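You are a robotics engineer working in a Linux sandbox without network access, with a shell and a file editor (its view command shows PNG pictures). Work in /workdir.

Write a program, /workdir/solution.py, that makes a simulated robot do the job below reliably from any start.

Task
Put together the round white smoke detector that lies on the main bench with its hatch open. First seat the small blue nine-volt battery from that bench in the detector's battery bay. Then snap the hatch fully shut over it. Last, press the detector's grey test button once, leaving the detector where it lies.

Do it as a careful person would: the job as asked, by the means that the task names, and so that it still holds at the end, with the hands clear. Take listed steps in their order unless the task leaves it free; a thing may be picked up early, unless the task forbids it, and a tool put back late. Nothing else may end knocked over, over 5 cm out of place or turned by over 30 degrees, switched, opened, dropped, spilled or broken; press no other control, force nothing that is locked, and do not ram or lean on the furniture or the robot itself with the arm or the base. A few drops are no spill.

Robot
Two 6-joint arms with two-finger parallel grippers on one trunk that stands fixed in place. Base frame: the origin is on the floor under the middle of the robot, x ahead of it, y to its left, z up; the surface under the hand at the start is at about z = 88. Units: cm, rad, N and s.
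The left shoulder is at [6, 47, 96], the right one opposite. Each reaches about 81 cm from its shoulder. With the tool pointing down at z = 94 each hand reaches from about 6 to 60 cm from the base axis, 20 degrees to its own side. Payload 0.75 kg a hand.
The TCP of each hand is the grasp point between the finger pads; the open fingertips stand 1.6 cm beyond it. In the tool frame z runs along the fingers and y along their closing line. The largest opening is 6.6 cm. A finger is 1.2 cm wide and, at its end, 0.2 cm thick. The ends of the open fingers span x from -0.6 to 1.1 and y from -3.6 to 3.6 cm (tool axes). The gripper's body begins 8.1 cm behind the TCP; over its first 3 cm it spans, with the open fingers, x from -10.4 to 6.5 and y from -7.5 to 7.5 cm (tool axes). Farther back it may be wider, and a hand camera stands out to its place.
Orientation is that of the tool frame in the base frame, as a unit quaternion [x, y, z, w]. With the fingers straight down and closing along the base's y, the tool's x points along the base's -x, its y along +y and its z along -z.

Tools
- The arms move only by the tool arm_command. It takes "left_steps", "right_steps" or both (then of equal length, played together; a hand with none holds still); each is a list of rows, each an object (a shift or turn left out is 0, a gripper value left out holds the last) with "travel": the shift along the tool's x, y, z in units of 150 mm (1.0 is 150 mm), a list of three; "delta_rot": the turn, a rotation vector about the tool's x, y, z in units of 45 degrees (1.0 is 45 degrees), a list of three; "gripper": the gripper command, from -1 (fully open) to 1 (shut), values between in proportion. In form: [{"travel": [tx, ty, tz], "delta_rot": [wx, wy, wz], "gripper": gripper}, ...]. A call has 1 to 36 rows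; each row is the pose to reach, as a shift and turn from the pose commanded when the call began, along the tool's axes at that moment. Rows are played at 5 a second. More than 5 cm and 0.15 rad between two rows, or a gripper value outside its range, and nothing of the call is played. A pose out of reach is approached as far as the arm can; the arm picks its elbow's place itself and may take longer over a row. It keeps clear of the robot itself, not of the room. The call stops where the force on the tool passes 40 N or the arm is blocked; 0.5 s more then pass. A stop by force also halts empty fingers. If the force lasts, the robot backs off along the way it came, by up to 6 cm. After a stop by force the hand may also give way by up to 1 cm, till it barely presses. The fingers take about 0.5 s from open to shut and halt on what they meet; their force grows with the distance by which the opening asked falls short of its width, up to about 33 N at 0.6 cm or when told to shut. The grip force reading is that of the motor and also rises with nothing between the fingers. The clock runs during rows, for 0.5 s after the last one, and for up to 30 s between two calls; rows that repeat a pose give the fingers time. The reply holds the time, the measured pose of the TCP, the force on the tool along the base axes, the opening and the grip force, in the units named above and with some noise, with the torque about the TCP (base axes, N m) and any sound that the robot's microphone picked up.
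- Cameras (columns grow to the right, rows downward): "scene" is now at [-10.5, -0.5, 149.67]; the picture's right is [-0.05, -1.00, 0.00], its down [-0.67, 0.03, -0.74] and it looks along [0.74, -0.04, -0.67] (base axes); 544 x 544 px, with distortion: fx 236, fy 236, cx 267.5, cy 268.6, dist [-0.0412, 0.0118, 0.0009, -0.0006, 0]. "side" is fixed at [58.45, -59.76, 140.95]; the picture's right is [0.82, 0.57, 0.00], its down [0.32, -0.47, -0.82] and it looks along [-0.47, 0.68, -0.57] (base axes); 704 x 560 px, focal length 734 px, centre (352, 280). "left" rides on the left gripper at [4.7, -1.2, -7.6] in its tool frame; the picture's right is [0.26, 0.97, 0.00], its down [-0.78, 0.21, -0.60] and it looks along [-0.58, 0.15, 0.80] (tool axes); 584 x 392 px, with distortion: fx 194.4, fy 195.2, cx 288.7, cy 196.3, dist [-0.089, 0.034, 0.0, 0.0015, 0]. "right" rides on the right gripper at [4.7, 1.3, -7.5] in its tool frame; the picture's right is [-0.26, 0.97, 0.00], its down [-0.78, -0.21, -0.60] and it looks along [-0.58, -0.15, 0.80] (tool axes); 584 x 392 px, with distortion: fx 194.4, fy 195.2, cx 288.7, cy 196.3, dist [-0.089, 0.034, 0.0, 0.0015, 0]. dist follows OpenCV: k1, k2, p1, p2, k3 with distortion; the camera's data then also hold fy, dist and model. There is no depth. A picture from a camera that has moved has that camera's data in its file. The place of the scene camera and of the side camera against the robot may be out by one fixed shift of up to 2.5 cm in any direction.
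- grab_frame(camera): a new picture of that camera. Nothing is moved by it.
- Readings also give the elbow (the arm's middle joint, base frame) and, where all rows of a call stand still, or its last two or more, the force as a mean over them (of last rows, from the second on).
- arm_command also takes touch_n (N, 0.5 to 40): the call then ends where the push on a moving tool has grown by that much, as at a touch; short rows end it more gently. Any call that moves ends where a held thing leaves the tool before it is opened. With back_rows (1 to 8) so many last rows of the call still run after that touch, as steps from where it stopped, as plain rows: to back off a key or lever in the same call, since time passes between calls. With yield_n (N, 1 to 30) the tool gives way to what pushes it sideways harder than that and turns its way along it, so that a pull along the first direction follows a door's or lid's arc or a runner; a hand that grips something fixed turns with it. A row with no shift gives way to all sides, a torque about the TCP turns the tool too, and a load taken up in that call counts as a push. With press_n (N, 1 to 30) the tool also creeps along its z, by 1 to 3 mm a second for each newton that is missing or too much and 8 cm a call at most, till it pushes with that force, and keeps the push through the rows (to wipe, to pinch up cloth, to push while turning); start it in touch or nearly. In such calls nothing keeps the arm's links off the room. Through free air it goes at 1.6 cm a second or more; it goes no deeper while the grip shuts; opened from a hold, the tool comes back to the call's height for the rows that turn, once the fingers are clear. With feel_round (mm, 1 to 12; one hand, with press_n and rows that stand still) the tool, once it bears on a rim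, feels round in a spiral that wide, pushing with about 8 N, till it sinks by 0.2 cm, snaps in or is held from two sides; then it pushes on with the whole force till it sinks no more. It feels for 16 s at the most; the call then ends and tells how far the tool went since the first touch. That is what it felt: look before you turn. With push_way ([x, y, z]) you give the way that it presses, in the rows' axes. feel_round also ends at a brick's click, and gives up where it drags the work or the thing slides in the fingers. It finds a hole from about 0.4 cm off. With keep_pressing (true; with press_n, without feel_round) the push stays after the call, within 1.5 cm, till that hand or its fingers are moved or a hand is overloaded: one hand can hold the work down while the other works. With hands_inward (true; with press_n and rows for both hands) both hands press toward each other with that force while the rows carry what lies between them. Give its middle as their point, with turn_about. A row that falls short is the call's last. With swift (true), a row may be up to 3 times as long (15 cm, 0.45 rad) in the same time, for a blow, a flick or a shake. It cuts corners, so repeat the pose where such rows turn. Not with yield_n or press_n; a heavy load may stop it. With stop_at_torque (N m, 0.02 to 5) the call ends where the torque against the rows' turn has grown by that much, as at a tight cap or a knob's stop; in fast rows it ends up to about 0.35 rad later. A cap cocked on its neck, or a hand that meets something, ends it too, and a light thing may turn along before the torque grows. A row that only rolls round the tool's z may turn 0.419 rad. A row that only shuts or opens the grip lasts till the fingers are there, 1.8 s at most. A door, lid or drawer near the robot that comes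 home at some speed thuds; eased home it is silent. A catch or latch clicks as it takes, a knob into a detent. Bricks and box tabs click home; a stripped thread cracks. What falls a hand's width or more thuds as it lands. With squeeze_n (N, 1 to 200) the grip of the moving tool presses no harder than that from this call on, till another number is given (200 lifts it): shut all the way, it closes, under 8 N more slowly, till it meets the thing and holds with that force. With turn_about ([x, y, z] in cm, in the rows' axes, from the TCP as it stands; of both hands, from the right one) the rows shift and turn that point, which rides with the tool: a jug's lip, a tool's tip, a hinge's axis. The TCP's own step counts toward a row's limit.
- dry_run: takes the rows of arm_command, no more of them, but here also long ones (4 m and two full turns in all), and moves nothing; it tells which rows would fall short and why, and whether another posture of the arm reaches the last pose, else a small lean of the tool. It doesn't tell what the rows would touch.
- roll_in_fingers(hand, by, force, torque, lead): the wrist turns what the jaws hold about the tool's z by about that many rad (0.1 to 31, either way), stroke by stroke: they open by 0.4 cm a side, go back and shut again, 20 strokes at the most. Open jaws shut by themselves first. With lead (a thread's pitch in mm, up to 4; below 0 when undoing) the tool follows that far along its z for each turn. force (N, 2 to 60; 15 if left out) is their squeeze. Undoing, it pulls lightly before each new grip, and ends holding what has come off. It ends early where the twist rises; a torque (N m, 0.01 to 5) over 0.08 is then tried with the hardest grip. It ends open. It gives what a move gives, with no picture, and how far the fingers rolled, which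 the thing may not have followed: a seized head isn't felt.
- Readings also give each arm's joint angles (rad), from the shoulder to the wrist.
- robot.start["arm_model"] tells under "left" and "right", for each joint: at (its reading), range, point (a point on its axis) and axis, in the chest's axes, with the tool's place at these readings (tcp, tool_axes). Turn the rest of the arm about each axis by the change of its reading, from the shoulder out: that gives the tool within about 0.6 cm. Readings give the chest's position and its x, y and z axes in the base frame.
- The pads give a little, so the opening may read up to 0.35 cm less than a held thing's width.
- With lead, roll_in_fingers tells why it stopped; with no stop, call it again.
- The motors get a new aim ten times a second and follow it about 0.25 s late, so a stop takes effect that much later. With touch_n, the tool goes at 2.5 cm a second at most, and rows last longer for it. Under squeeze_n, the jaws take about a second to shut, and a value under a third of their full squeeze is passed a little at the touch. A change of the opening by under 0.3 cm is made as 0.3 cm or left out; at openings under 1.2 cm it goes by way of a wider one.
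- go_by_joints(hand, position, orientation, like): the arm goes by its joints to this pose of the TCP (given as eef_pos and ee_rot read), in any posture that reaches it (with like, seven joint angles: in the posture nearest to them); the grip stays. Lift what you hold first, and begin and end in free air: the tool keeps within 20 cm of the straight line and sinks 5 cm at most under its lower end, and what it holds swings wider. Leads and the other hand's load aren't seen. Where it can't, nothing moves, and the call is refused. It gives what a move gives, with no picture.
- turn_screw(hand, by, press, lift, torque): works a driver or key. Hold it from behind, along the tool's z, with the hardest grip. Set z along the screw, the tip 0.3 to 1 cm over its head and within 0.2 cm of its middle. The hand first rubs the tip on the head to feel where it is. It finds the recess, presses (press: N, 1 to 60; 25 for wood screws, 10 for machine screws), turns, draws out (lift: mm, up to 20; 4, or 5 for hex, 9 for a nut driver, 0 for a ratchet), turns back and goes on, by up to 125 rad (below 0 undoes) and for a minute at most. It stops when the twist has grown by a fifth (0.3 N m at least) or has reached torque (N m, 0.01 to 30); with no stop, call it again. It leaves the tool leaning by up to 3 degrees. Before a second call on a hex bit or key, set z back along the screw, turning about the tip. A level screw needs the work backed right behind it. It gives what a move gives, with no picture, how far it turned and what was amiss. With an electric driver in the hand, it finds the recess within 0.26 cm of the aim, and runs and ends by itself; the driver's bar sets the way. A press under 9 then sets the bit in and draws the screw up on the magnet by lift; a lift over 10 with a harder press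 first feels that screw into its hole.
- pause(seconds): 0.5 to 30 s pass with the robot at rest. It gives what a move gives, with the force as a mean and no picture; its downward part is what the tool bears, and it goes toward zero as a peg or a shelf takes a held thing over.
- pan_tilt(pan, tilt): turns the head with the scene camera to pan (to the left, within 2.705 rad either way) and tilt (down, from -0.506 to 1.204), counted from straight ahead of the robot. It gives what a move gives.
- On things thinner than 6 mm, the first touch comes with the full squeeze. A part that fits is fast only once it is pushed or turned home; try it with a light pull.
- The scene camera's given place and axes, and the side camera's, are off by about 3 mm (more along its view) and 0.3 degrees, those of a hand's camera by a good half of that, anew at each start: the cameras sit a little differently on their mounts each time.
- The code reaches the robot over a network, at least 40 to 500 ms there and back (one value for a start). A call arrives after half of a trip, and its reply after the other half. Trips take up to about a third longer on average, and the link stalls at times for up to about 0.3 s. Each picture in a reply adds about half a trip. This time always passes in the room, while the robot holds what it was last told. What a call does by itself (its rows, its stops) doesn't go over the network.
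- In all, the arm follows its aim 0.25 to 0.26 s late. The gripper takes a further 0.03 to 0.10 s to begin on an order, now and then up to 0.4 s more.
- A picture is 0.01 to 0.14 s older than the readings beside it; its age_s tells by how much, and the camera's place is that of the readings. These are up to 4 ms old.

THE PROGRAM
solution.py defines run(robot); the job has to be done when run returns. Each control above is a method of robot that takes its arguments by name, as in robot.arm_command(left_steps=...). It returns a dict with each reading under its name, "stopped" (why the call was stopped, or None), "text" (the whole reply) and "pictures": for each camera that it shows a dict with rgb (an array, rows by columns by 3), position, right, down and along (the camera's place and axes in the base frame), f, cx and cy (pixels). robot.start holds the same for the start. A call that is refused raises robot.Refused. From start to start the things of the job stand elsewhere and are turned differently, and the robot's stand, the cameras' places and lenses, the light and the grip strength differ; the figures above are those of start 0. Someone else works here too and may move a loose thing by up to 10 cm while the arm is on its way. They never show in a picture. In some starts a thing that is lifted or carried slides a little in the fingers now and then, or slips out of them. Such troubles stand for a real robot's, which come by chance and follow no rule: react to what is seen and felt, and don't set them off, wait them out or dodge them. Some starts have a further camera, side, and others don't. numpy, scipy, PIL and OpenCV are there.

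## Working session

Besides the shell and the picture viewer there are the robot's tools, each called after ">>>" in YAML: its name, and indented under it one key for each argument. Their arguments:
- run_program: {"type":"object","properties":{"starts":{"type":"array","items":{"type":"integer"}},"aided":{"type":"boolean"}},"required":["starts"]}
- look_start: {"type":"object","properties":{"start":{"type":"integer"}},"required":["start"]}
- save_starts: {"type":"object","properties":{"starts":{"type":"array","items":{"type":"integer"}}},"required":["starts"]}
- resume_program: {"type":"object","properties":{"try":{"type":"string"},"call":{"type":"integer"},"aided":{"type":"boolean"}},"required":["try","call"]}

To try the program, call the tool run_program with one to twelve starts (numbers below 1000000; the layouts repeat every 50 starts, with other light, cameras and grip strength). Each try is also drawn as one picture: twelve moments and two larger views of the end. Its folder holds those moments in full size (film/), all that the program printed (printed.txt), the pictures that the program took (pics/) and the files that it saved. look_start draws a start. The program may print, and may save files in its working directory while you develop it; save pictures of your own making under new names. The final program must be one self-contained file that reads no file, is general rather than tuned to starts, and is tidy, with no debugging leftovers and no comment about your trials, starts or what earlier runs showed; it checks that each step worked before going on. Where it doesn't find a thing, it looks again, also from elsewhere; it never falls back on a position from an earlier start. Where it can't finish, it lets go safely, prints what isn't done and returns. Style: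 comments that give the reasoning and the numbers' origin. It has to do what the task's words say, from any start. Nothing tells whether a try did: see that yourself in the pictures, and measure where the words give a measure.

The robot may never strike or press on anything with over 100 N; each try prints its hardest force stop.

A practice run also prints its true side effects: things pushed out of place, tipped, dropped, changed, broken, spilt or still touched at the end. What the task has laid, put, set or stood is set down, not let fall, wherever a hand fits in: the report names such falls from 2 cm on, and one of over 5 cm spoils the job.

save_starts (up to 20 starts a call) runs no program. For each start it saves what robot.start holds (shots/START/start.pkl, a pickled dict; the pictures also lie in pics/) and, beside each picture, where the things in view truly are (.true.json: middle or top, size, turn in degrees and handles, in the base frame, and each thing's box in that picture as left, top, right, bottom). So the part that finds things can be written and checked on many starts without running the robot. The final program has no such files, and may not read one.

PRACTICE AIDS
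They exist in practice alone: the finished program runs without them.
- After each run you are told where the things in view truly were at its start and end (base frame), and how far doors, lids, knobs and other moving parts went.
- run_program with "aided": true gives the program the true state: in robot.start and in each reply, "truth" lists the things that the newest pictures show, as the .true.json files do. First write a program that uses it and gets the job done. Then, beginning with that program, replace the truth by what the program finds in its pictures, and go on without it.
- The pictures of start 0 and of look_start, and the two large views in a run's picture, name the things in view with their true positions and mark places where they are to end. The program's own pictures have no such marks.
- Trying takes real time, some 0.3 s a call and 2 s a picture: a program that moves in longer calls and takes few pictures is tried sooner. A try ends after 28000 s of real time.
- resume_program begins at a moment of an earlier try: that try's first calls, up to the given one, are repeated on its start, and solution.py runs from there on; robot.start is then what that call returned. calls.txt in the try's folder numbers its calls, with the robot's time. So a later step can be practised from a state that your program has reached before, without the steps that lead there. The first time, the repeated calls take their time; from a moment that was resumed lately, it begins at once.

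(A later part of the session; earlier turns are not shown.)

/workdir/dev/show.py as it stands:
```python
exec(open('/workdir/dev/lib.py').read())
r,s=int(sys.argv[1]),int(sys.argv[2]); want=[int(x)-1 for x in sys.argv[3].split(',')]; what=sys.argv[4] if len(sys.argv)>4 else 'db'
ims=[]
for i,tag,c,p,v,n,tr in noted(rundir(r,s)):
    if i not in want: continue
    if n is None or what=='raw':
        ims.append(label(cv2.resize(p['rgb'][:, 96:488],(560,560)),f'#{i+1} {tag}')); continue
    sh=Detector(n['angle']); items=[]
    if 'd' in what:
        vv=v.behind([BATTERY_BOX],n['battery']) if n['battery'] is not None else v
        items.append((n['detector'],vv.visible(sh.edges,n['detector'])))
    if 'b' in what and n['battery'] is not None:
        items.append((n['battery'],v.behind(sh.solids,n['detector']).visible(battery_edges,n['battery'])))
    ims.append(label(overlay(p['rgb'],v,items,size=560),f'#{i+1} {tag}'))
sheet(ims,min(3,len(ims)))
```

View /workdir/runs/016_start16/film.png

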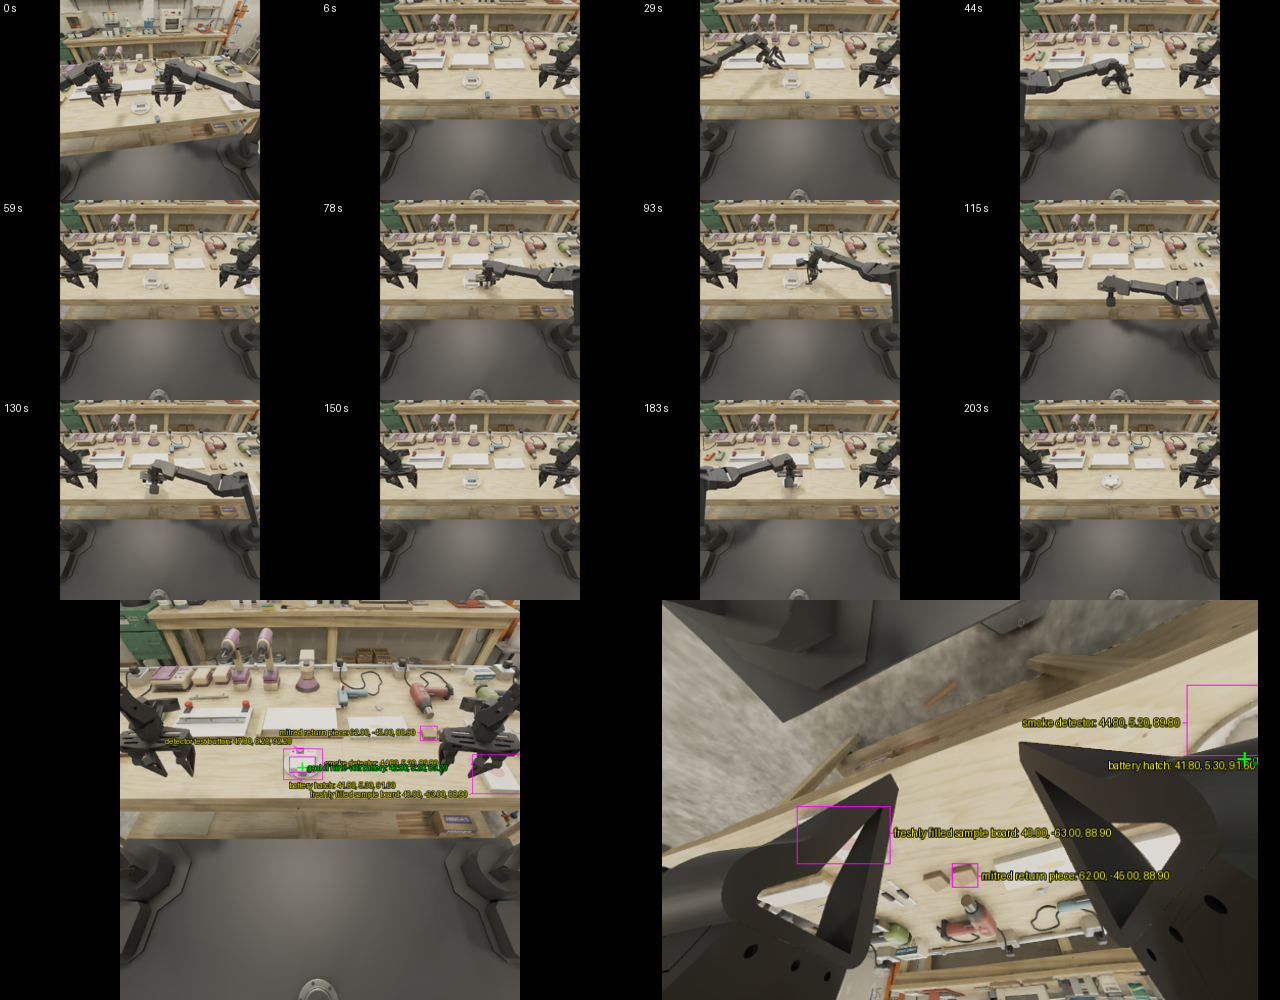

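```bash
cd /workdir && sed -i 's/battery_edges/battery_face/' dev/show.py && cat dev/calls.py && python3 dev/calls.py 16 16 69 90
```

```text
exec(open('/workdir/dev/lib.py').read())
d=rundir(int(sys.argv[1]),int(sys.argv[2])); a,b=int(sys.argv[3]),int(sys.argv[4])
st,log=load(d); notes=pickle.load(open(d+'/notes.pkl','rb')); n=None
for i,(name,tag,k,rep) in enumerate(log):
    if i in notes: n=notes[i]
    if not(a<=i+1<=b) or name!='arm_command': continue
    h='left' if 'left_steps' in k else 'right'
    T=turned(toolpose(rep,h),n['skew']); tip=apply(inv(n['detector'])@T,TIP)
    F=np.array(rep.get(h+'_mean force',rep[h+'_ft_force']))@n['detector'][:3,:3]
    print(i+1,tag[:9],h[0],'rows',len(k[h+'_steps']),'tip',tip,'F',F.round(0),'gap',rep[h+'_finger_gap'],rep.get('heard') or '',(rep['stopped'] or '')[:40])
69 inspect_d r rows 5 tip [ 0.55 -6.78 14.04] F [ 21. -13.  -9.] gap 6.6  
70 inspect_d r rows 35 tip [ 36.6  -24.6   18.69] F [-7.  8.  6.] gap 6.6  
71 inspect_d l rows 20 tip [-2.44  2.5  13.14] F [-10. -15.  -3.] gap 6.6  
73 sweep_hat l rows 36 tip [-0.99 -1.48 13.63] F [ 8.  9. -1.] gap 0.0  
74 sweep_hat l rows 9 tip [-0.14 -2.12 13.96] F [ 2.  3. -6.] gap 0.0  
75 sweep_hat l rows 4 tip [ 0.2  -1.92 12.08] F [16. 16.  5.] gap 0.0  
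76 sweep_hat l rows 32 tip [-0.29 -3.08  8.6 ] F [ 1.  0. -7.] gap 0.0  
77 shut_hatc l rows 13 tip [ 0.12 -2.02  9.31] F [-19. -11.  -5.] gap 6.6  
79 shut_hatc l rows 5 tip [ 0.18 -4.34  5.49] F [22. 14.  2.] gap 0.0  
80 shut_hatc l rows 9 tip [ 0.04 -4.41  3.97] F [ 5.  3. 17.] gap 0.0  
81 shut_hatc l rows 5 tip [ 0.03 -4.42  3.7 ] F [ 7.  4. 26.] gap 0.0 click 
82 shut_hatc l rows 6 tip [-0.07 -4.36  7.06] F [ 1.  0. -8.] gap 0.0  
83 shut_hatc l rows 5 tip [ 0.03 -1.94  8.71] F [ 6.  5. -4.] gap 6.57  
85 press_but l rows 6 tip [-0.98  2.88  6.62] F [-19. -16.  -5.] gap 0.0  
87 press_but l rows 10 tip [-0.96  3.18  4.7 ] F [-12. -10.   4.] gap 0.0 click 
88 press_but l rows 5 tip [-1.08  2.93  6.94] F [ 1.  2. -7.] gap 0.0  
89  l rows 5 tip [-2.59  1.58 13.71] F [ 1.  1. -7.] gap 0.0  
90  l rows 32 tip [-28.72 -20.91  18.59] F [7. 7. 4.] gap 6.57  
```

>>> run_program:
  starts: [0,1,4,6,8,9,11,12,13,14,17,18]
  aided: true

```text
start 0: the program ran to its end; ended at 101 s after 54 calls; force stops 0; side effects: none; picture: runs/017_start0/film.png
truly, at the start (base frame, cm): nine-volt battery middle [29.1, -27.3, 88.8], turned -115.0 degrees; detector battery bay top [38.0, -0.1, 89.2], turned -90.0 degrees; battery hatch middle [41.1, 0.0, 94.8], turned to 105.0 degrees (shut 0.0, open 105.0); detector test button middle [43.0, 1.0, 92.2], slid to -0.0 (shut 0.0, open 0.4); battery contact springs middle [38.0, -2.5, 90.2], slid to -0.0 (shut 0.0, open 0.5); smoke detector middle [40.0, 0.0, 89.8], turned -90.0 degrees; filled trim board middle [60.0, -30.0, 88.9], turned -88.0 degrees; mitred return piece middle [57.0, -50.0, 88.9], turned -90.0 degrees; marked drawer front middle [64.0, 2.0, 90.1], turned -90.0 degrees
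truly, at the end (base frame, cm): nine-volt battery middle [37.7, 0.0, 90.0], turned -90.0 degrees; detector battery bay top [37.9, -0.2, 89.2], turned -90.0 degrees; battery hatch middle [37.0, -0.1, 91.6], turned to -0.0 degrees (shut 0.0, open 105.0); detector test button middle [42.9, 0.9, 92.2], slid to -0.0 (shut 0.0, open 0.4); battery contact springs middle [37.9, -2.7, 90.2], slid to 0.08 (shut 0.0, open 0.5); smoke detector middle [39.9, -0.1, 89.8], turned -90.0 degrees; filled trim board middle [60.0, -30.0, 88.9], turned -88.0 degrees; mitred return piece middle [57.0, -50.0, 88.9], turned -90.0 degrees; freshly filled sample board middle [35.0, -68.0, 88.9], turned -93.0 degrees; freshly glued block middle [31.0, 74.0, 90.5], turned -88.0 degrees
truly, parts that move: battery hatch turns from 0 (shut) to 105 (open) degrees: 105 at the start, -0 to 105 on the way, -0 at the end; detector test button slides from 0 (shut) to 4 (open) mm: -0 at the start, -0 to 4 on the way, -0 at the end; battery contact springs slides from 0 (shut) to 5 (open) mm: -0 at the start, -0 to 0.8 on the way, 0.8 at the end; glue gun switch turns from -25 (shut) to 25 (open) degrees: -25 at the start, -25 to -25 on the way, -25 at the end; glue gun trigger slides from 0 (shut) to 9 (open) mm: -0 at the start, -0 to -0 on the way, -0 at the end
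#44 shut_hatch click
#51 press_button click
Done: the battery is seated, the hatch is shut and the test button has been pressed.
END calls 54 pictures 17 clock [100.6] cpu 7

start 1: the program ran to its end; ended at 140 s after 67 calls; force stops 0; side effects: none; picture: runs/017_start1/film.png
truly, at the start (base frame, cm): nine-volt battery middle [40.6, -30.7, 88.8], turned 88.0 degrees; detector battery bay top [43.0, -0.1, 89.2], turned -90.0 degrees; battery hatch middle [46.1, 0.0, 94.8], turned to 105.0 degrees (shut 0.0, open 105.0); detector test button middle [48.0, 1.0, 92.2], slid to -0.0 (shut 0.0, open 0.4); battery contact springs middle [43.0, -2.5, 90.2], slid to -0.0 (shut 0.0, open 0.5); smoke detector middle [45.0, 0.0, 89.8], turned -90.0 degrees
truly, at the end (base frame, cm): nine-volt battery middle [42.8, 0.1, 90.0], turned -90.0 degrees; detector battery bay top [43.0, 0.0, 89.2], turned -90.0 degrees; battery hatch middle [42.0, 0.1, 91.6], turned to -0.0 degrees (shut 0.0, open 105.0); detector test button middle [48.0, 1.1, 92.2], slid to -0.0 (shut 0.0, open 0.4); battery contact springs middle [43.0, -2.5, 90.2], slid to 0.08 (shut 0.0, open 0.5); freshly filled sample board middle [40.0, -68.0, 88.9], turned -93.0 degrees; smoke detector middle [45.0, 0.1, 89.8], turned -90.0 degrees; mitred return piece middle [62.0, -50.0, 88.9], turned -90.0 degrees
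truly, parts that move: battery hatch turns from 0 (shut) to 105 (open) degrees: 105 at the start, -0 to 105 on the way, -0 at the end; detector test button slides from 0 (shut) to 4 (open) mm: -0 at the start, -0 to 4 on the way, -0 at the end; battery contact springs slides from 0 (shut) to 5 (open) mm: -0 at the start, -0 to 0.8 on the way, 0.8 at the end; glue gun trigger slides from 0 (shut) to 9 (open) mm: -0 at the start, -0 to -0 on the way, -0 at the end; glue gun switch turns from -25 (shut) to 25 (open) degrees: -25 at the start, -25 to -25 on the way, -25 at the end; heat gun trigger slides from 0 (shut) to 7 (open) mm: -0 at the start, -0 to -0 on the way, -0 at the end
Trying again: the battery is not where it was.
#57 shut_hatch click
#64 press_button click
Done: the battery is seated, the hatch is shut and the test button has been pressed.
END calls 67 pictures 23 clock [140.2] cpu 17

start 4: the program ran to its end; ended at 108 s after 59 calls; force stops 0; side effects: none; picture: runs/017_start4/film.png
truly, at the start (base frame, cm): nine-volt battery middle [36.5, -20.7, 88.8], turned -95.0 degrees; detector battery bay top [33.0, 4.9, 89.2], turned -90.0 degrees; battery hatch middle [36.1, 5.0, 94.8], turned to 105.0 degrees (shut 0.0, open 105.0); detector test button middle [38.0, 6.0, 92.2], slid to -0.0 (shut 0.0, open 0.4); battery contact springs middle [33.0, 2.5, 90.2], slid to -0.0 (shut 0.0, open 0.5); smoke detector middle [35.0, 5.0, 89.8], turned -90.0 degrees; filled trim board middle [55.0, -25.0, 88.9], turned -88.0 degrees; marked drawer front middle [59.0, 7.0, 90.1], turned -90.0 degrees
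truly, at the end (base frame, cm): nine-volt battery middle [32.9, 4.8, 90.0], turned -89.0 degrees; detector battery bay top [32.9, 4.7, 89.2], turned -89.0 degrees; battery hatch middle [31.9, 4.7, 91.6], turned to -0.0 degrees (shut 0.0, open 105.0); detector test button middle [37.8, 5.9, 92.2], slid to -0.0 (shut 0.0, open 0.4); smoke detector middle [34.9, 4.8, 89.8], turned -89.0 degrees; mitred return piece middle [52.0, -45.0, 88.9], turned -90.0 degrees; freshly filled sample board middle [30.0, -63.0, 88.9], turned -93.0 degrees; battery contact springs middle [32.9, 2.2, 90.2], slid to 0.08 (shut 0.0, open 0.5); filled trim board middle [55.0, -25.0, 88.9], turned -88.0 degrees; mitred return piece middle [52.0, -52.5, 88.9], turned -85.0 degrees
truly, parts that move: battery hatch turns from 0 (shut) to 105 (open) degrees: 105 at the start, -0 to 105 on the way, -0 at the end; detector test button slides from 0 (shut) to 4 (open) mm: -0 at the start, -0 to 4 on the way, -0 at the end; battery contact springs slides from 0 (shut) to 5 (open) mm: -0 at the start, -0 to 0.8 on the way, 0.8 at the end; glue gun switch turns from -25 (shut) to 25 (open) degrees: -25 at the start, -25 to -25 on the way, -25 at the end; glue gun trigger slides from 0 (shut) to 9 (open) mm: -0 at the start, -0 to -0 on the way, -0 at the end; right runner screw slides from 0 (shut) to 14 (open) mm: 14 at the start, 14 to 14 on the way, 14 at the end; middle runner screw slides from 0 (shut) to 14 (open) mm: 0 at the start, 0 to 0 on the way, 0 at the end
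Trying again: the detector does not look as it should with its hatch down.
#49 shut_hatch click
#56 press_button click
Done: the battery is seated, the hatch is shut and the test button has been pressed.
END calls 59 pictures 20 clock [108.0] cpu 9

start 6: the program ran to its end; ended at 221 s after 100 calls; force stops 0; side effects: none; picture: runs/017_start6/film.png
truly, at the start (base frame, cm): nine-volt battery middle [29.5, -13.4, 88.8], turned -63.0 degrees; detector battery bay top [38.0, 14.9, 89.2], turned -90.0 degrees; battery hatch middle [41.1, 15.0, 94.8], turned to 105.0 degrees (shut 0.0, open 105.0); detector test button middle [43.0, 16.0, 92.2], slid to -0.0 (shut 0.0, open 0.4); freshly filled sample board middle [35.0, -53.0, 88.9], turned -93.0 degrees; battery contact springs middle [38.0, 12.5, 90.2], slid to -0.0 (shut 0.0, open 0.5); smoke detector middle [40.0, 15.0, 89.8], turned -90.0 degrees; mitred return piece middle [57.0, -42.5, 88.9], turned -85.0 degrees; mitred return piece middle [57.0, -35.0, 88.9], turned -90.0 degrees; sleeved cable splice middle [60.0, -55.0, 88.5], turned 0.0 degrees; sleeved cable splice middle [60.0, -60.0, 88.5], turned 4.0 degrees; glued casing on backer middle [36.0, -80.0, 89.5], turned -88.0 degrees; marked drawer front middle [64.0, 17.0, 90.1], turned -90.0 degrees
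truly, at the end (base frame, cm): nine-volt battery middle [38.1, 15.1, 90.0], turned -90.0 degrees; detector battery bay top [38.0, 15.0, 89.2], turned -90.0 degrees; battery hatch middle [37.4, 15.1, 93.3], turned to 31.3 degrees (shut 0.0, open 105.0); detector test button middle [43.0, 16.1, 92.2], slid to -0.0 (shut 0.0, open 0.4); freshly filled sample board middle [35.0, -53.0, 88.9], turned -93.0 degrees; smoke detector middle [40.0, 15.1, 89.8], turned -90.0 degrees; mitred return piece middle [57.0, -35.0, 88.9], turned -90.0 degrees; mitred return piece middle [57.0, -42.5, 88.9], turned -85.0 degrees
truly, parts that move: battery hatch turns from 0 (shut) to 105 (open) degrees: 105 at the start, 31.3 to 105 on the way, 31.3 at the end; detector test button slides from 0 (shut) to 4 (open) mm: -0 at the start, -0 to -0 on the way, -0 at the end; battery contact springs slides from 0 (shut) to 5 (open) mm: -0 at the start, -0 to 1 on the way, 0.8 at the end
Trying again: the detector does not look as it should with its hatch down.
Trying again: the detector does not look as it should with its hatch down.
Not done: shutting the hatch, pressing the test button; the detector does not look as it should with its hatch down.
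END calls 100 pictures 35 clock [221.1] cpu 19

start 8: the program ran to its end; ended at 102 s after 53 calls; force stops 1, the hardest at 40 N; side effects: none; picture: runs/017_start8/film.png
truly, at the start (base frame, cm): nine-volt battery middle [29.4, -15.3, 88.8], turned -53.0 degrees; detector battery bay top [38.0, -0.1, 89.2], turned -90.0 degrees; battery hatch middle [41.1, 0.0, 94.8], turned to 105.0 degrees (shut 0.0, open 105.0); detector test button middle [43.0, 1.0, 92.2], slid to -0.0 (shut 0.0, open 0.4); battery contact springs middle [38.0, -2.5, 90.2], slid to -0.0 (shut 0.0, open 0.5); smoke detector middle [40.0, 0.0, 89.8], turned -90.0 degrees; marked drawer front middle [64.0, 2.0, 90.1], turned -90.0 degrees; filled trim board middle [60.0, -30.0, 88.9], turned -88.0 degrees
truly, at the end (base frame, cm): nine-volt battery middle [37.9, 0.1, 90.0], turned -92.0 degrees; detector battery bay top [38.0, 0.0, 89.2], turned -92.0 degrees; battery hatch middle [37.1, 0.1, 91.6], turned to -0.0 degrees (shut 0.0, open 105.0); detector test button middle [43.0, 1.0, 92.2], slid to -0.0 (shut 0.0, open 0.4); battery contact springs middle [37.9, -2.5, 90.2], slid to 0.08 (shut 0.0, open 0.5); filled trim board middle [60.0, -30.0, 88.9], turned -88.0 degrees; freshly filled sample board middle [35.0, -68.0, 88.9], turned -93.0 degrees; mitred return piece middle [57.0, -50.0, 88.9], turned -90.0 degrees; smoke detector middle [40.0, 0.0, 89.8], turned -92.0 degrees; freshly glued block middle [31.0, 74.0, 90.5], turned -88.0 degrees; mitred return piece middle [57.0, -57.5, 88.9], turned -85.0 degrees
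truly, parts that move: battery hatch turns from 0 (shut) to 105 (open) degrees: 105 at the start, -0 to 105 on the way, -0 at the end; detector test button slides from 0 (shut) to 4 (open) mm: -0 at the start, -0 to 4 on the way, -0 at the end; battery contact springs slides from 0 (shut) to 5 (open) mm: -0 at the start, -0 to 0.8 on the way, 0.8 at the end
#43 shut_hatch stopped in row 5 (right hand): the force on the tool passed its limit at 40 N (the readings are from after the stop
#50 press_button click
Done: the battery is seated, the hatch is shut and the test button has been pressed.
END calls 53 pictures 17 clock [101.9] cpu 8

start 9: the program ran to its end; ended at 146 s after 73 calls; force stops 0; side effects: none; picture: runs/017_start9/film.png
truly, at the start (base frame, cm): nine-volt battery middle [36.7, -14.5, 88.8], turned 29.0 degrees; detector battery bay top [43.0, 4.9, 89.2], turned -90.0 degrees; battery hatch middle [46.1, 5.0, 94.8], turned to 105.0 degrees (shut 0.0, open 105.0); detector test button middle [48.0, 6.0, 92.2], slid to -0.0 (shut 0.0, open 0.4); battery contact springs middle [43.0, 2.5, 90.2], slid to -0.0 (shut 0.0, open 0.5); smoke detector middle [45.0, 5.0, 89.8], turned -90.0 degrees; marked drawer front middle [69.0, 7.0, 90.1], turned -90.0 degrees; filled trim board middle [65.0, -25.0, 88.9], turned -88.0 degrees
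truly, at the end (base frame, cm): nine-volt battery middle [42.6, 5.1, 90.0], turned -90.0 degrees; detector battery bay top [42.8, 5.0, 89.2], turned -90.0 degrees; battery hatch middle [41.9, 5.1, 91.6], turned to -0.0 degrees (shut 0.0, open 105.0); detector test button middle [47.8, 6.1, 92.2], slid to -0.0 (shut 0.0, open 0.4); freshly filled sample board middle [40.0, -63.0, 88.9], turned -93.0 degrees; smoke detector middle [44.8, 5.1, 89.8], turned -90.0 degrees; battery contact springs middle [42.9, 2.4, 90.2], slid to 0.08 (shut 0.0, open 0.5); mitred return piece middle [62.0, -45.0, 88.9], turned -90.0 degrees
truly, parts that move: battery hatch turns from 0 (shut) to 105 (open) degrees: 105 at the start, -0 to 105 on the way, -0 at the end; detector test button slides from 0 (shut) to 4 (open) mm: -0 at the start, -0 to 4 on the way, -0 at the end; battery contact springs slides from 0 (shut) to 5 (open) mm: -0 at the start, -0 to 0.8 on the way, 0.8 at the end
Trying again: the battery is not where it was.
#63 shut_hatch click
#70 press_button click
Done: the battery is seated, the hatch is shut and the test button has been pressed.
END calls 73 pictures 24 clock [146.3] cpu 11

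start 11: the program ran to its end; ended at 161 s after 83 calls; force stops 0; side effects: none; picture: runs/017_start11/film.png
truly, at the start (base frame, cm): nine-volt battery middle [43.6, -9.5, 88.8], turned 99.0 degrees; detector battery bay top [33.0, 9.9, 89.2], turned -90.0 degrees; battery hatch middle [36.1, 10.0, 94.8], turned to 105.0 degrees (shut 0.0, open 105.0); detector test button middle [38.0, 11.0, 92.2], slid to -0.0 (shut 0.0, open 0.4); battery contact springs middle [33.0, 7.5, 90.2], slid to -0.0 (shut 0.0, open 0.5); smoke detector middle [35.0, 10.0, 89.8], turned -90.0 degrees; marked drawer front middle [59.0, 12.0, 90.1], turned -90.0 degrees; filled trim board middle [55.0, -20.0, 88.9], turned -88.0 degrees; middle runner screw middle [59.0, 50.0, 91.0], slid to 0.0 (shut 0.0, open 1.4)
truly, at the end (base frame, cm): nine-volt battery middle [33.0, 10.1, 90.0], turned -90.0 degrees; detector battery bay top [33.0, 10.0, 89.2], turned -90.0 degrees; battery hatch middle [32.1, 10.1, 91.6], turned to -0.0 degrees (shut 0.0, open 105.0); detector test button middle [38.0, 11.1, 92.2], slid to -0.0 (shut 0.0, open 0.4); smoke detector middle [35.0, 10.1, 89.8], turned -90.0 degrees; freshly filled sample board middle [30.0, -58.0, 88.9], turned -93.0 degrees; battery contact springs middle [33.0, 7.5, 90.2], slid to 0.08 (shut 0.0, open 0.5); mitred return piece middle [52.0, -40.0, 88.9], turned -90.0 degrees; mitred return piece middle [52.0, -47.5, 88.9], turned -85.0 degrees; filled trim board middle [55.3, -19.9, 88.9], turned -89.0 degrees; middle runner screw middle [59.0, 50.0, 91.0], slid to 0.0 (shut 0.0, open 1.4); marked drawer front middle [59.0, 12.0, 90.1], turned -90.0 degrees
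truly, parts that move: battery hatch turns from 0 (shut) to 105 (open) degrees: 105 at the start, -0 to 105 on the way, -0 at the end; detector test button slides from 0 (shut) to 4 (open) mm: -0 at the start, -0 to 4 on the way, -0 at the end; battery contact springs slides from 0 (shut) to 5 (open) mm: -0 at the start, -0 to 0.9 on the way, 0.8 at the end; middle runner screw slides from 0 (shut) to 14 (open) mm: 0 at the start, 0 to 0 on the way, 0 at the end; glue gun switch turns from -25 (shut) to 25 (open) degrees: -25 at the start, -25 to -25 on the way, -25 at the end; glue gun trigger slides from 0 (shut) to 9 (open) mm: -0 at the start, -0 to -0 on the way, -0 at the end
Trying again: the battery is not where it was.
#73 shut_hatch click
#80 press_button click
Done: the battery is seated, the hatch is shut and the test button has been pressed.
END calls 83 pictures 29 clock [161.2] cpu 15

start 12: the program ran to its end; ended at 138 s after 64 calls; force stops 0; side effects: none; picture: runs/017_start12/film.png
truly, at the start (base frame, cm): nine-volt battery middle [38.2, -22.2, 88.8], turned 38.0 degrees; detector battery bay top [33.0, -0.1, 89.2], turned -90.0 degrees; battery hatch middle [36.1, 0.0, 94.8], turned to 105.0 degrees (shut 0.0, open 105.0); detector test button middle [38.0, 1.0, 92.2], slid to -0.0 (shut 0.0, open 0.4); battery contact springs middle [33.0, -2.5, 90.2], slid to -0.0 (shut 0.0, open 0.5); smoke detector middle [35.0, 0.0, 89.8], turned -90.0 degrees; marked drawer front middle [59.0, 2.0, 90.1], turned -90.0 degrees; filled trim board middle [55.0, -30.0, 88.9], turned -88.0 degrees; right runner screw middle [59.0, 29.0, 89.6], slid to 1.4 (shut 0.0, open 1.4)
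truly, at the end (base frame, cm): nine-volt battery middle [33.1, 0.0, 90.0], turned -90.0 degrees; detector battery bay top [32.9, -0.1, 89.2], turned -90.0 degrees; battery hatch middle [32.0, 0.0, 91.6], turned to -0.0 degrees (shut 0.0, open 105.0); detector test button middle [37.9, 1.0, 92.2], slid to -0.0 (shut 0.0, open 0.4); battery contact springs middle [32.9, -2.6, 90.2], slid to 0.08 (shut 0.0, open 0.5); filled trim board middle [55.0, -30.0, 88.9], turned -88.0 degrees; mitred return piece middle [52.0, -50.0, 88.9], turned -90.0 degrees; middle runner screw middle [59.0, 40.0, 91.0], slid to 0.0 (shut 0.0, open 1.4); right runner screw middle [59.0, 29.0, 89.6], slid to 1.4 (shut 0.0, open 1.4); smoke detector middle [34.9, 0.0, 89.8], turned -90.0 degrees; freshly filled sample board middle [30.0, -68.0, 88.9], turned -93.0 degrees; mitred return piece middle [52.0, -57.5, 88.9], turned -85.0 degrees; freshly glued block middle [26.0, 74.0, 90.5], turned -88.0 degrees; dark pine sample middle [42.5, 69.0, 89.0], turned -87.0 degrees
truly, parts that move: battery hatch turns from 0 (shut) to 105 (open) degrees: 105 at the start, -0 to 105 on the way, -0 at the end; detector test button slides from 0 (shut) to 4 (open) mm: -0 at the start, -0 to 4 on the way, -0 at the end; battery contact springs slides from 0 (shut) to 5 (open) mm: -0 at the start, -0 to 0.8 on the way, 0.8 at the end; right runner screw slides from 0 (shut) to 14 (open) mm: 14 at the start, 14 to 14 on the way, 14 at the end; middle runner screw slides from 0 (shut) to 14 (open) mm: 0 at the start, 0 to 0 on the way, 0 at the end; glue gun switch turns from -25 (shut) to 25 (open) degrees: -25 at the start, -25 to -25 on the way, -25 at the end; glue gun trigger slides from 0 (shut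) to 9 (open) mm: -0 at the start, -0 to -0 on the way, -0 at the end
Trying again: the battery is not where it was.
#54 shut_hatch click
#61 press_button click
Done: the battery is seated, the hatch is shut and the test button has been pressed.
END calls 64 pictures 22 clock [138.2] cpu 10

start 13: the program ran to its end; ended at 108 s after 56 calls; force stops 0; side effects: none; picture: runs/017_start13/film.png
truly, at the start (base frame, cm): nine-volt battery middle [43.9, -23.8, 88.8], turned 177.0 degrees; detector battery bay top [38.0, -0.1, 89.2], turned -90.0 degrees; battery hatch middle [41.1, 0.0, 94.8], turned to 105.0 degrees (shut 0.0, open 105.0); detector test button middle [43.0, 1.0, 92.2], slid to -0.0 (shut 0.0, open 0.4); battery contact springs middle [38.0, -2.5, 90.2], slid to -0.0 (shut 0.0, open 0.5); smoke detector middle [40.0, 0.0, 89.8], turned -90.0 degrees; filled trim board middle [60.0, -30.0, 88.9], turned -88.0 degrees; marked drawer front middle [64.0, 2.0, 90.1], turned -90.0 degrees
truly, at the end (base frame, cm): nine-volt battery middle [38.0, 0.1, 90.0], turned -90.0 degrees; detector battery bay top [38.0, 0.0, 89.2], turned -90.0 degrees; battery hatch middle [37.7, 0.1, 93.6], turned to 37.4 degrees (shut 0.0, open 105.0); detector test button middle [43.0, 1.1, 92.2], slid to -0.0 (shut 0.0, open 0.4); battery contact springs middle [38.0, -2.5, 90.2], slid to 0.08 (shut 0.0, open 0.5); filled trim board middle [60.0, -30.0, 88.9], turned -88.0 degrees; smoke detector middle [40.0, 0.1, 89.8], turned -90.0 degrees; freshly filled sample board middle [35.0, -68.0, 88.9], turned -93.0 degrees; mitred return piece middle [57.0, -50.0, 88.9], turned -90.0 degrees; freshly glued block middle [31.0, 74.0,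 90.5], turned -88.0 degrees
truly, parts that move: battery hatch turns from 0 (shut) to 105 (open) degrees: 105 at the start, 37.4 to 105 on the way, 37.4 at the end; detector test button slides from 0 (shut) to 4 (open) mm: -0 at the start, -0 to -0 on the way, -0 at the end; battery contact springs slides from 0 (shut) to 5 (open) mm: -0 at the start, -0 to 0.8 on the way, 0.8 at the end; glue gun switch turns from -25 (shut) to 25 (open) degrees: -25 at the start, -25 to -25 on the way, -25 at the end; glue gun trigger slides from 0 (shut) to 9 (open) mm: -0 at the start, -0 to -0 on the way, -0 at the end; middle runner screw slides from 0 (shut) to 14 (open) mm: 0 at the start, 0 to 0 on the way, 0 at the end; right runner screw slides from 0 (shut) to 14 (open) mm: 14 at the start, 14 to 14 on the way, 14 at the end
Trying again: the detector does not look as it should with its hatch down.
Trying again: the detector does not look as it should with its hatch down.
Not done: shutting the hatch, pressing the test button; the detector does not look as it should with its hatch down.
END calls 56 pictures 20 clock [108.0] cpu 9

start 14: the program ran to its end; ended at 162 s after 69 calls; force stops 0; side effects: none; picture: runs/017_start14/film.png
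truly, at the start (base frame, cm): nine-volt battery middle [34.3, -13.9, 88.8], turned -110.0 degrees; detector battery bay top [38.0, 9.9, 89.2], turned -90.0 degrees; battery hatch middle [41.1, 10.0, 94.8], turned to 105.0 degrees (shut 0.0, open 105.0); detector test button middle [43.0, 11.0, 92.2], slid to -0.0 (shut 0.0, open 0.4); battery contact springs middle [38.0, 7.5, 90.2], slid to -0.0 (shut 0.0, open 0.5); smoke detector middle [40.0, 10.0, 89.8], turned -90.0 degrees; filled trim board middle [60.0, -20.0, 88.9], turned -88.0 degrees; marked drawer front middle [64.0, 12.0, 90.1], turned -90.0 degrees
truly, at the end (base frame, cm): nine-volt battery middle [37.8, 10.7, 90.0], turned -92.0 degrees; detector battery bay top [37.7, 10.6, 89.2], turned -92.0 degrees; battery hatch middle [36.7, 10.7, 91.6], turned to -0.0 degrees (shut 0.0, open 105.0); detector test button middle [42.7, 11.5, 92.2], slid to -0.0 (shut 0.0, open 0.4); freshly filled sample board middle [35.0, -58.0, 88.9], turned -93.0 degrees; smoke detector middle [39.7, 10.6, 89.8], turned -92.0 degrees; battery contact springs middle [37.6, 8.0, 90.2], slid to 0.08 (shut 0.0, open 0.5); mitred return piece middle [57.0, -40.0, 88.9], turned -90.0 degrees; mitred return piece middle [57.0, -47.5, 88.9], turned -85.0 degrees; filled trim board middle [60.0, -20.0, 88.9], turned -88.0 degrees
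truly, parts that move: battery hatch turns from 0 (shut) to 105 (open) degrees: 105 at the start, -0 to 105 on the way, -0 at the end; detector test button slides from 0 (shut) to 4 (open) mm: -0 at the start, -0 to 4 on the way, -0 at the end; battery contact springs slides from 0 (shut) to 5 (open) mm: -0 at the start, -0 to 0.8 on the way, 0.8 at the end
#60 shut_hatch click
#66 press_button click
Done: the battery is seated, the hatch is shut and the test button has been pressed.
END calls 69 pictures 24 clock [162.2] cpu 12

start 17: the program ran to its end; ended at 171 s after 90 calls; force stops 0; side effects: none; picture: runs/017_start17/film.png
truly, at the start (base frame, cm): nine-volt battery middle [41.7, -15.4, 88.8], turned -32.0 degrees; detector battery bay top [38.0, 14.9, 89.2], turned -90.0 degrees; battery hatch middle [41.1, 15.0, 94.8], turned to 105.0 degrees (shut 0.0, open 105.0); detector test button middle [43.0, 16.0, 92.2], slid to -0.0 (shut 0.0, open 0.4); battery contact springs middle [38.0, 12.5, 90.2], slid to -0.0 (shut 0.0, open 0.5); smoke detector middle [40.0, 15.0, 89.8], turned -90.0 degrees; filled trim board middle [60.0, -15.0, 88.9], turned -88.0 degrees; marked drawer front middle [64.0, 17.0, 90.1], turned -90.0 degrees
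truly, at the end (base frame, cm): nine-volt battery middle [37.6, 15.2, 90.0], turned -83.0 degrees; detector battery bay top [37.7, 15.1, 89.2], turned -83.0 degrees; battery hatch middle [36.7, 15.1, 91.6], turned to -0.0 degrees (shut 0.0, open 105.0); detector test button middle [42.5, 16.8, 92.2], slid to -0.0 (shut 0.0, open 0.4); freshly filled sample board middle [35.0, -53.0, 88.9], turned -93.0 degrees; smoke detector middle [39.7, 15.5, 89.8], turned -83.0 degrees; mitred return piece middle [57.0, -35.0, 88.9], turned -90.0 degrees; mitred return piece middle [57.0, -42.5, 88.9], turned -85.0 degrees; filled trim board middle [60.0, -15.0, 88.9], turned -88.0 degrees
truly, parts that move: battery hatch turns from 0 (shut) to 105 (open) degrees: 105 at the start, -0 to 105 on the way, -0 at the end; detector test button slides from 0 (shut) to 4 (open) mm: -0 at the start, -0 to 4 on the way, -0 at the end; battery contact springs slides from 0 (shut) to 5 (open) mm: -0 at the start, -0 to 1 on the way, 0.8 at the end; glue gun trigger slides from 0 (shut) to 9 (open) mm: -0 at the start, -0 to -0 on the way, -0 at the end; glue gun switch turns from -25 (shut) to 25 (open) degrees: -25 at the start, -25 to -25 on the way, -25 at the end
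#20 set_down stopped in row 9 (right hand): the held thing left the tool; the commanded pose is now the measured one the held thin
Trying again: the battery has slipped from the fingers.
#81 shut_hatch click
#87 press_button click
Done: the battery is seated, the hatch is shut and the test button has been pressed.
END calls 90 pictures 32 clock [170.9] cpu 22

start 18: the program ran to its end; ended at 177 s after 88 calls; force stops 0; side effects: none; picture: runs/017_start18/film.png
truly, at the start (base frame, cm): nine-volt battery middle [35.0, -15.4, 88.8], turned -18.0 degrees; detector battery bay top [38.0, 4.9, 89.2], turned -90.0 degrees; battery hatch middle [41.1, 5.0, 94.8], turned to 105.0 degrees (shut 0.0, open 105.0); detector test button middle [43.0, 6.0, 92.2], slid to -0.0 (shut 0.0, open 0.4); smoke detector middle [40.0, 5.0, 89.8], turned -90.0 degrees; battery contact springs middle [38.0, 2.5, 90.2], slid to -0.0 (shut 0.0, open 0.5); marked drawer front middle [64.0, 7.0, 90.1], turned -90.0 degrees; filled trim board middle [60.0, -25.0, 88.9], turned -88.0 degrees
truly, at the end (base frame, cm): nine-volt battery middle [37.8, 5.0, 90.0], turned -90.0 degrees; detector battery bay top [38.0, 4.9, 89.2], turned -90.0 degrees; battery hatch middle [37.0, 5.0, 91.6], turned to -0.0 degrees (shut 0.0, open 105.0); detector test button middle [43.0, 6.0, 92.2], slid to -0.0 (shut 0.0, open 0.4); freshly filled sample board middle [35.0, -63.0, 88.9], turned -93.0 degrees; smoke detector middle [40.0, 5.0, 89.8], turned -90.0 degrees; battery contact springs middle [38.0, 2.4, 90.2], slid to 0.08 (shut 0.0, open 0.5); mitred return piece middle [57.0, -45.0, 88.9], turned -90.0 degrees; filled trim board middle [60.0, -25.0, 88.9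], turned -88.0 degrees; mitred return piece middle [57.0, -52.5, 88.9], turned -85.0 degrees
truly, parts that move: battery hatch turns from 0 (shut) to 105 (open) degrees: 105 at the start, -0 to 105 on the way, -0 at the end; detector test button slides from 0 (shut) to 4 (open) mm: -0 at the start, -0 to 4 on the way, -0 at the end; battery contact springs slides from 0 (shut) to 5 (open) mm: -0 at the start, -0 to 1.1 on the way, 0.8 at the end; glue gun switch turns from -25 (shut) to 25 (open) degrees: -25 at the start, -25 to -25 on the way, -25 at the end; glue gun trigger slides from 0 (shut) to 9 (open) mm: -0 at the start, -0 to -0 on the way, -0 at the end; right runner screw slides from 0 (shut) to 14 (open) mm: 14 at the start, 14 to 14 on the way, 14 at the end
Trying again: the battery is not where it was.
Trying again: the detector does not look as it should with its hatch down.
#79 shut_hatch click
#85 press_button click
Done: the battery is seated, the hatch is shut and the test button has been pressed.
END calls 88 pictures 30 clock [176.7] cpu 18
```

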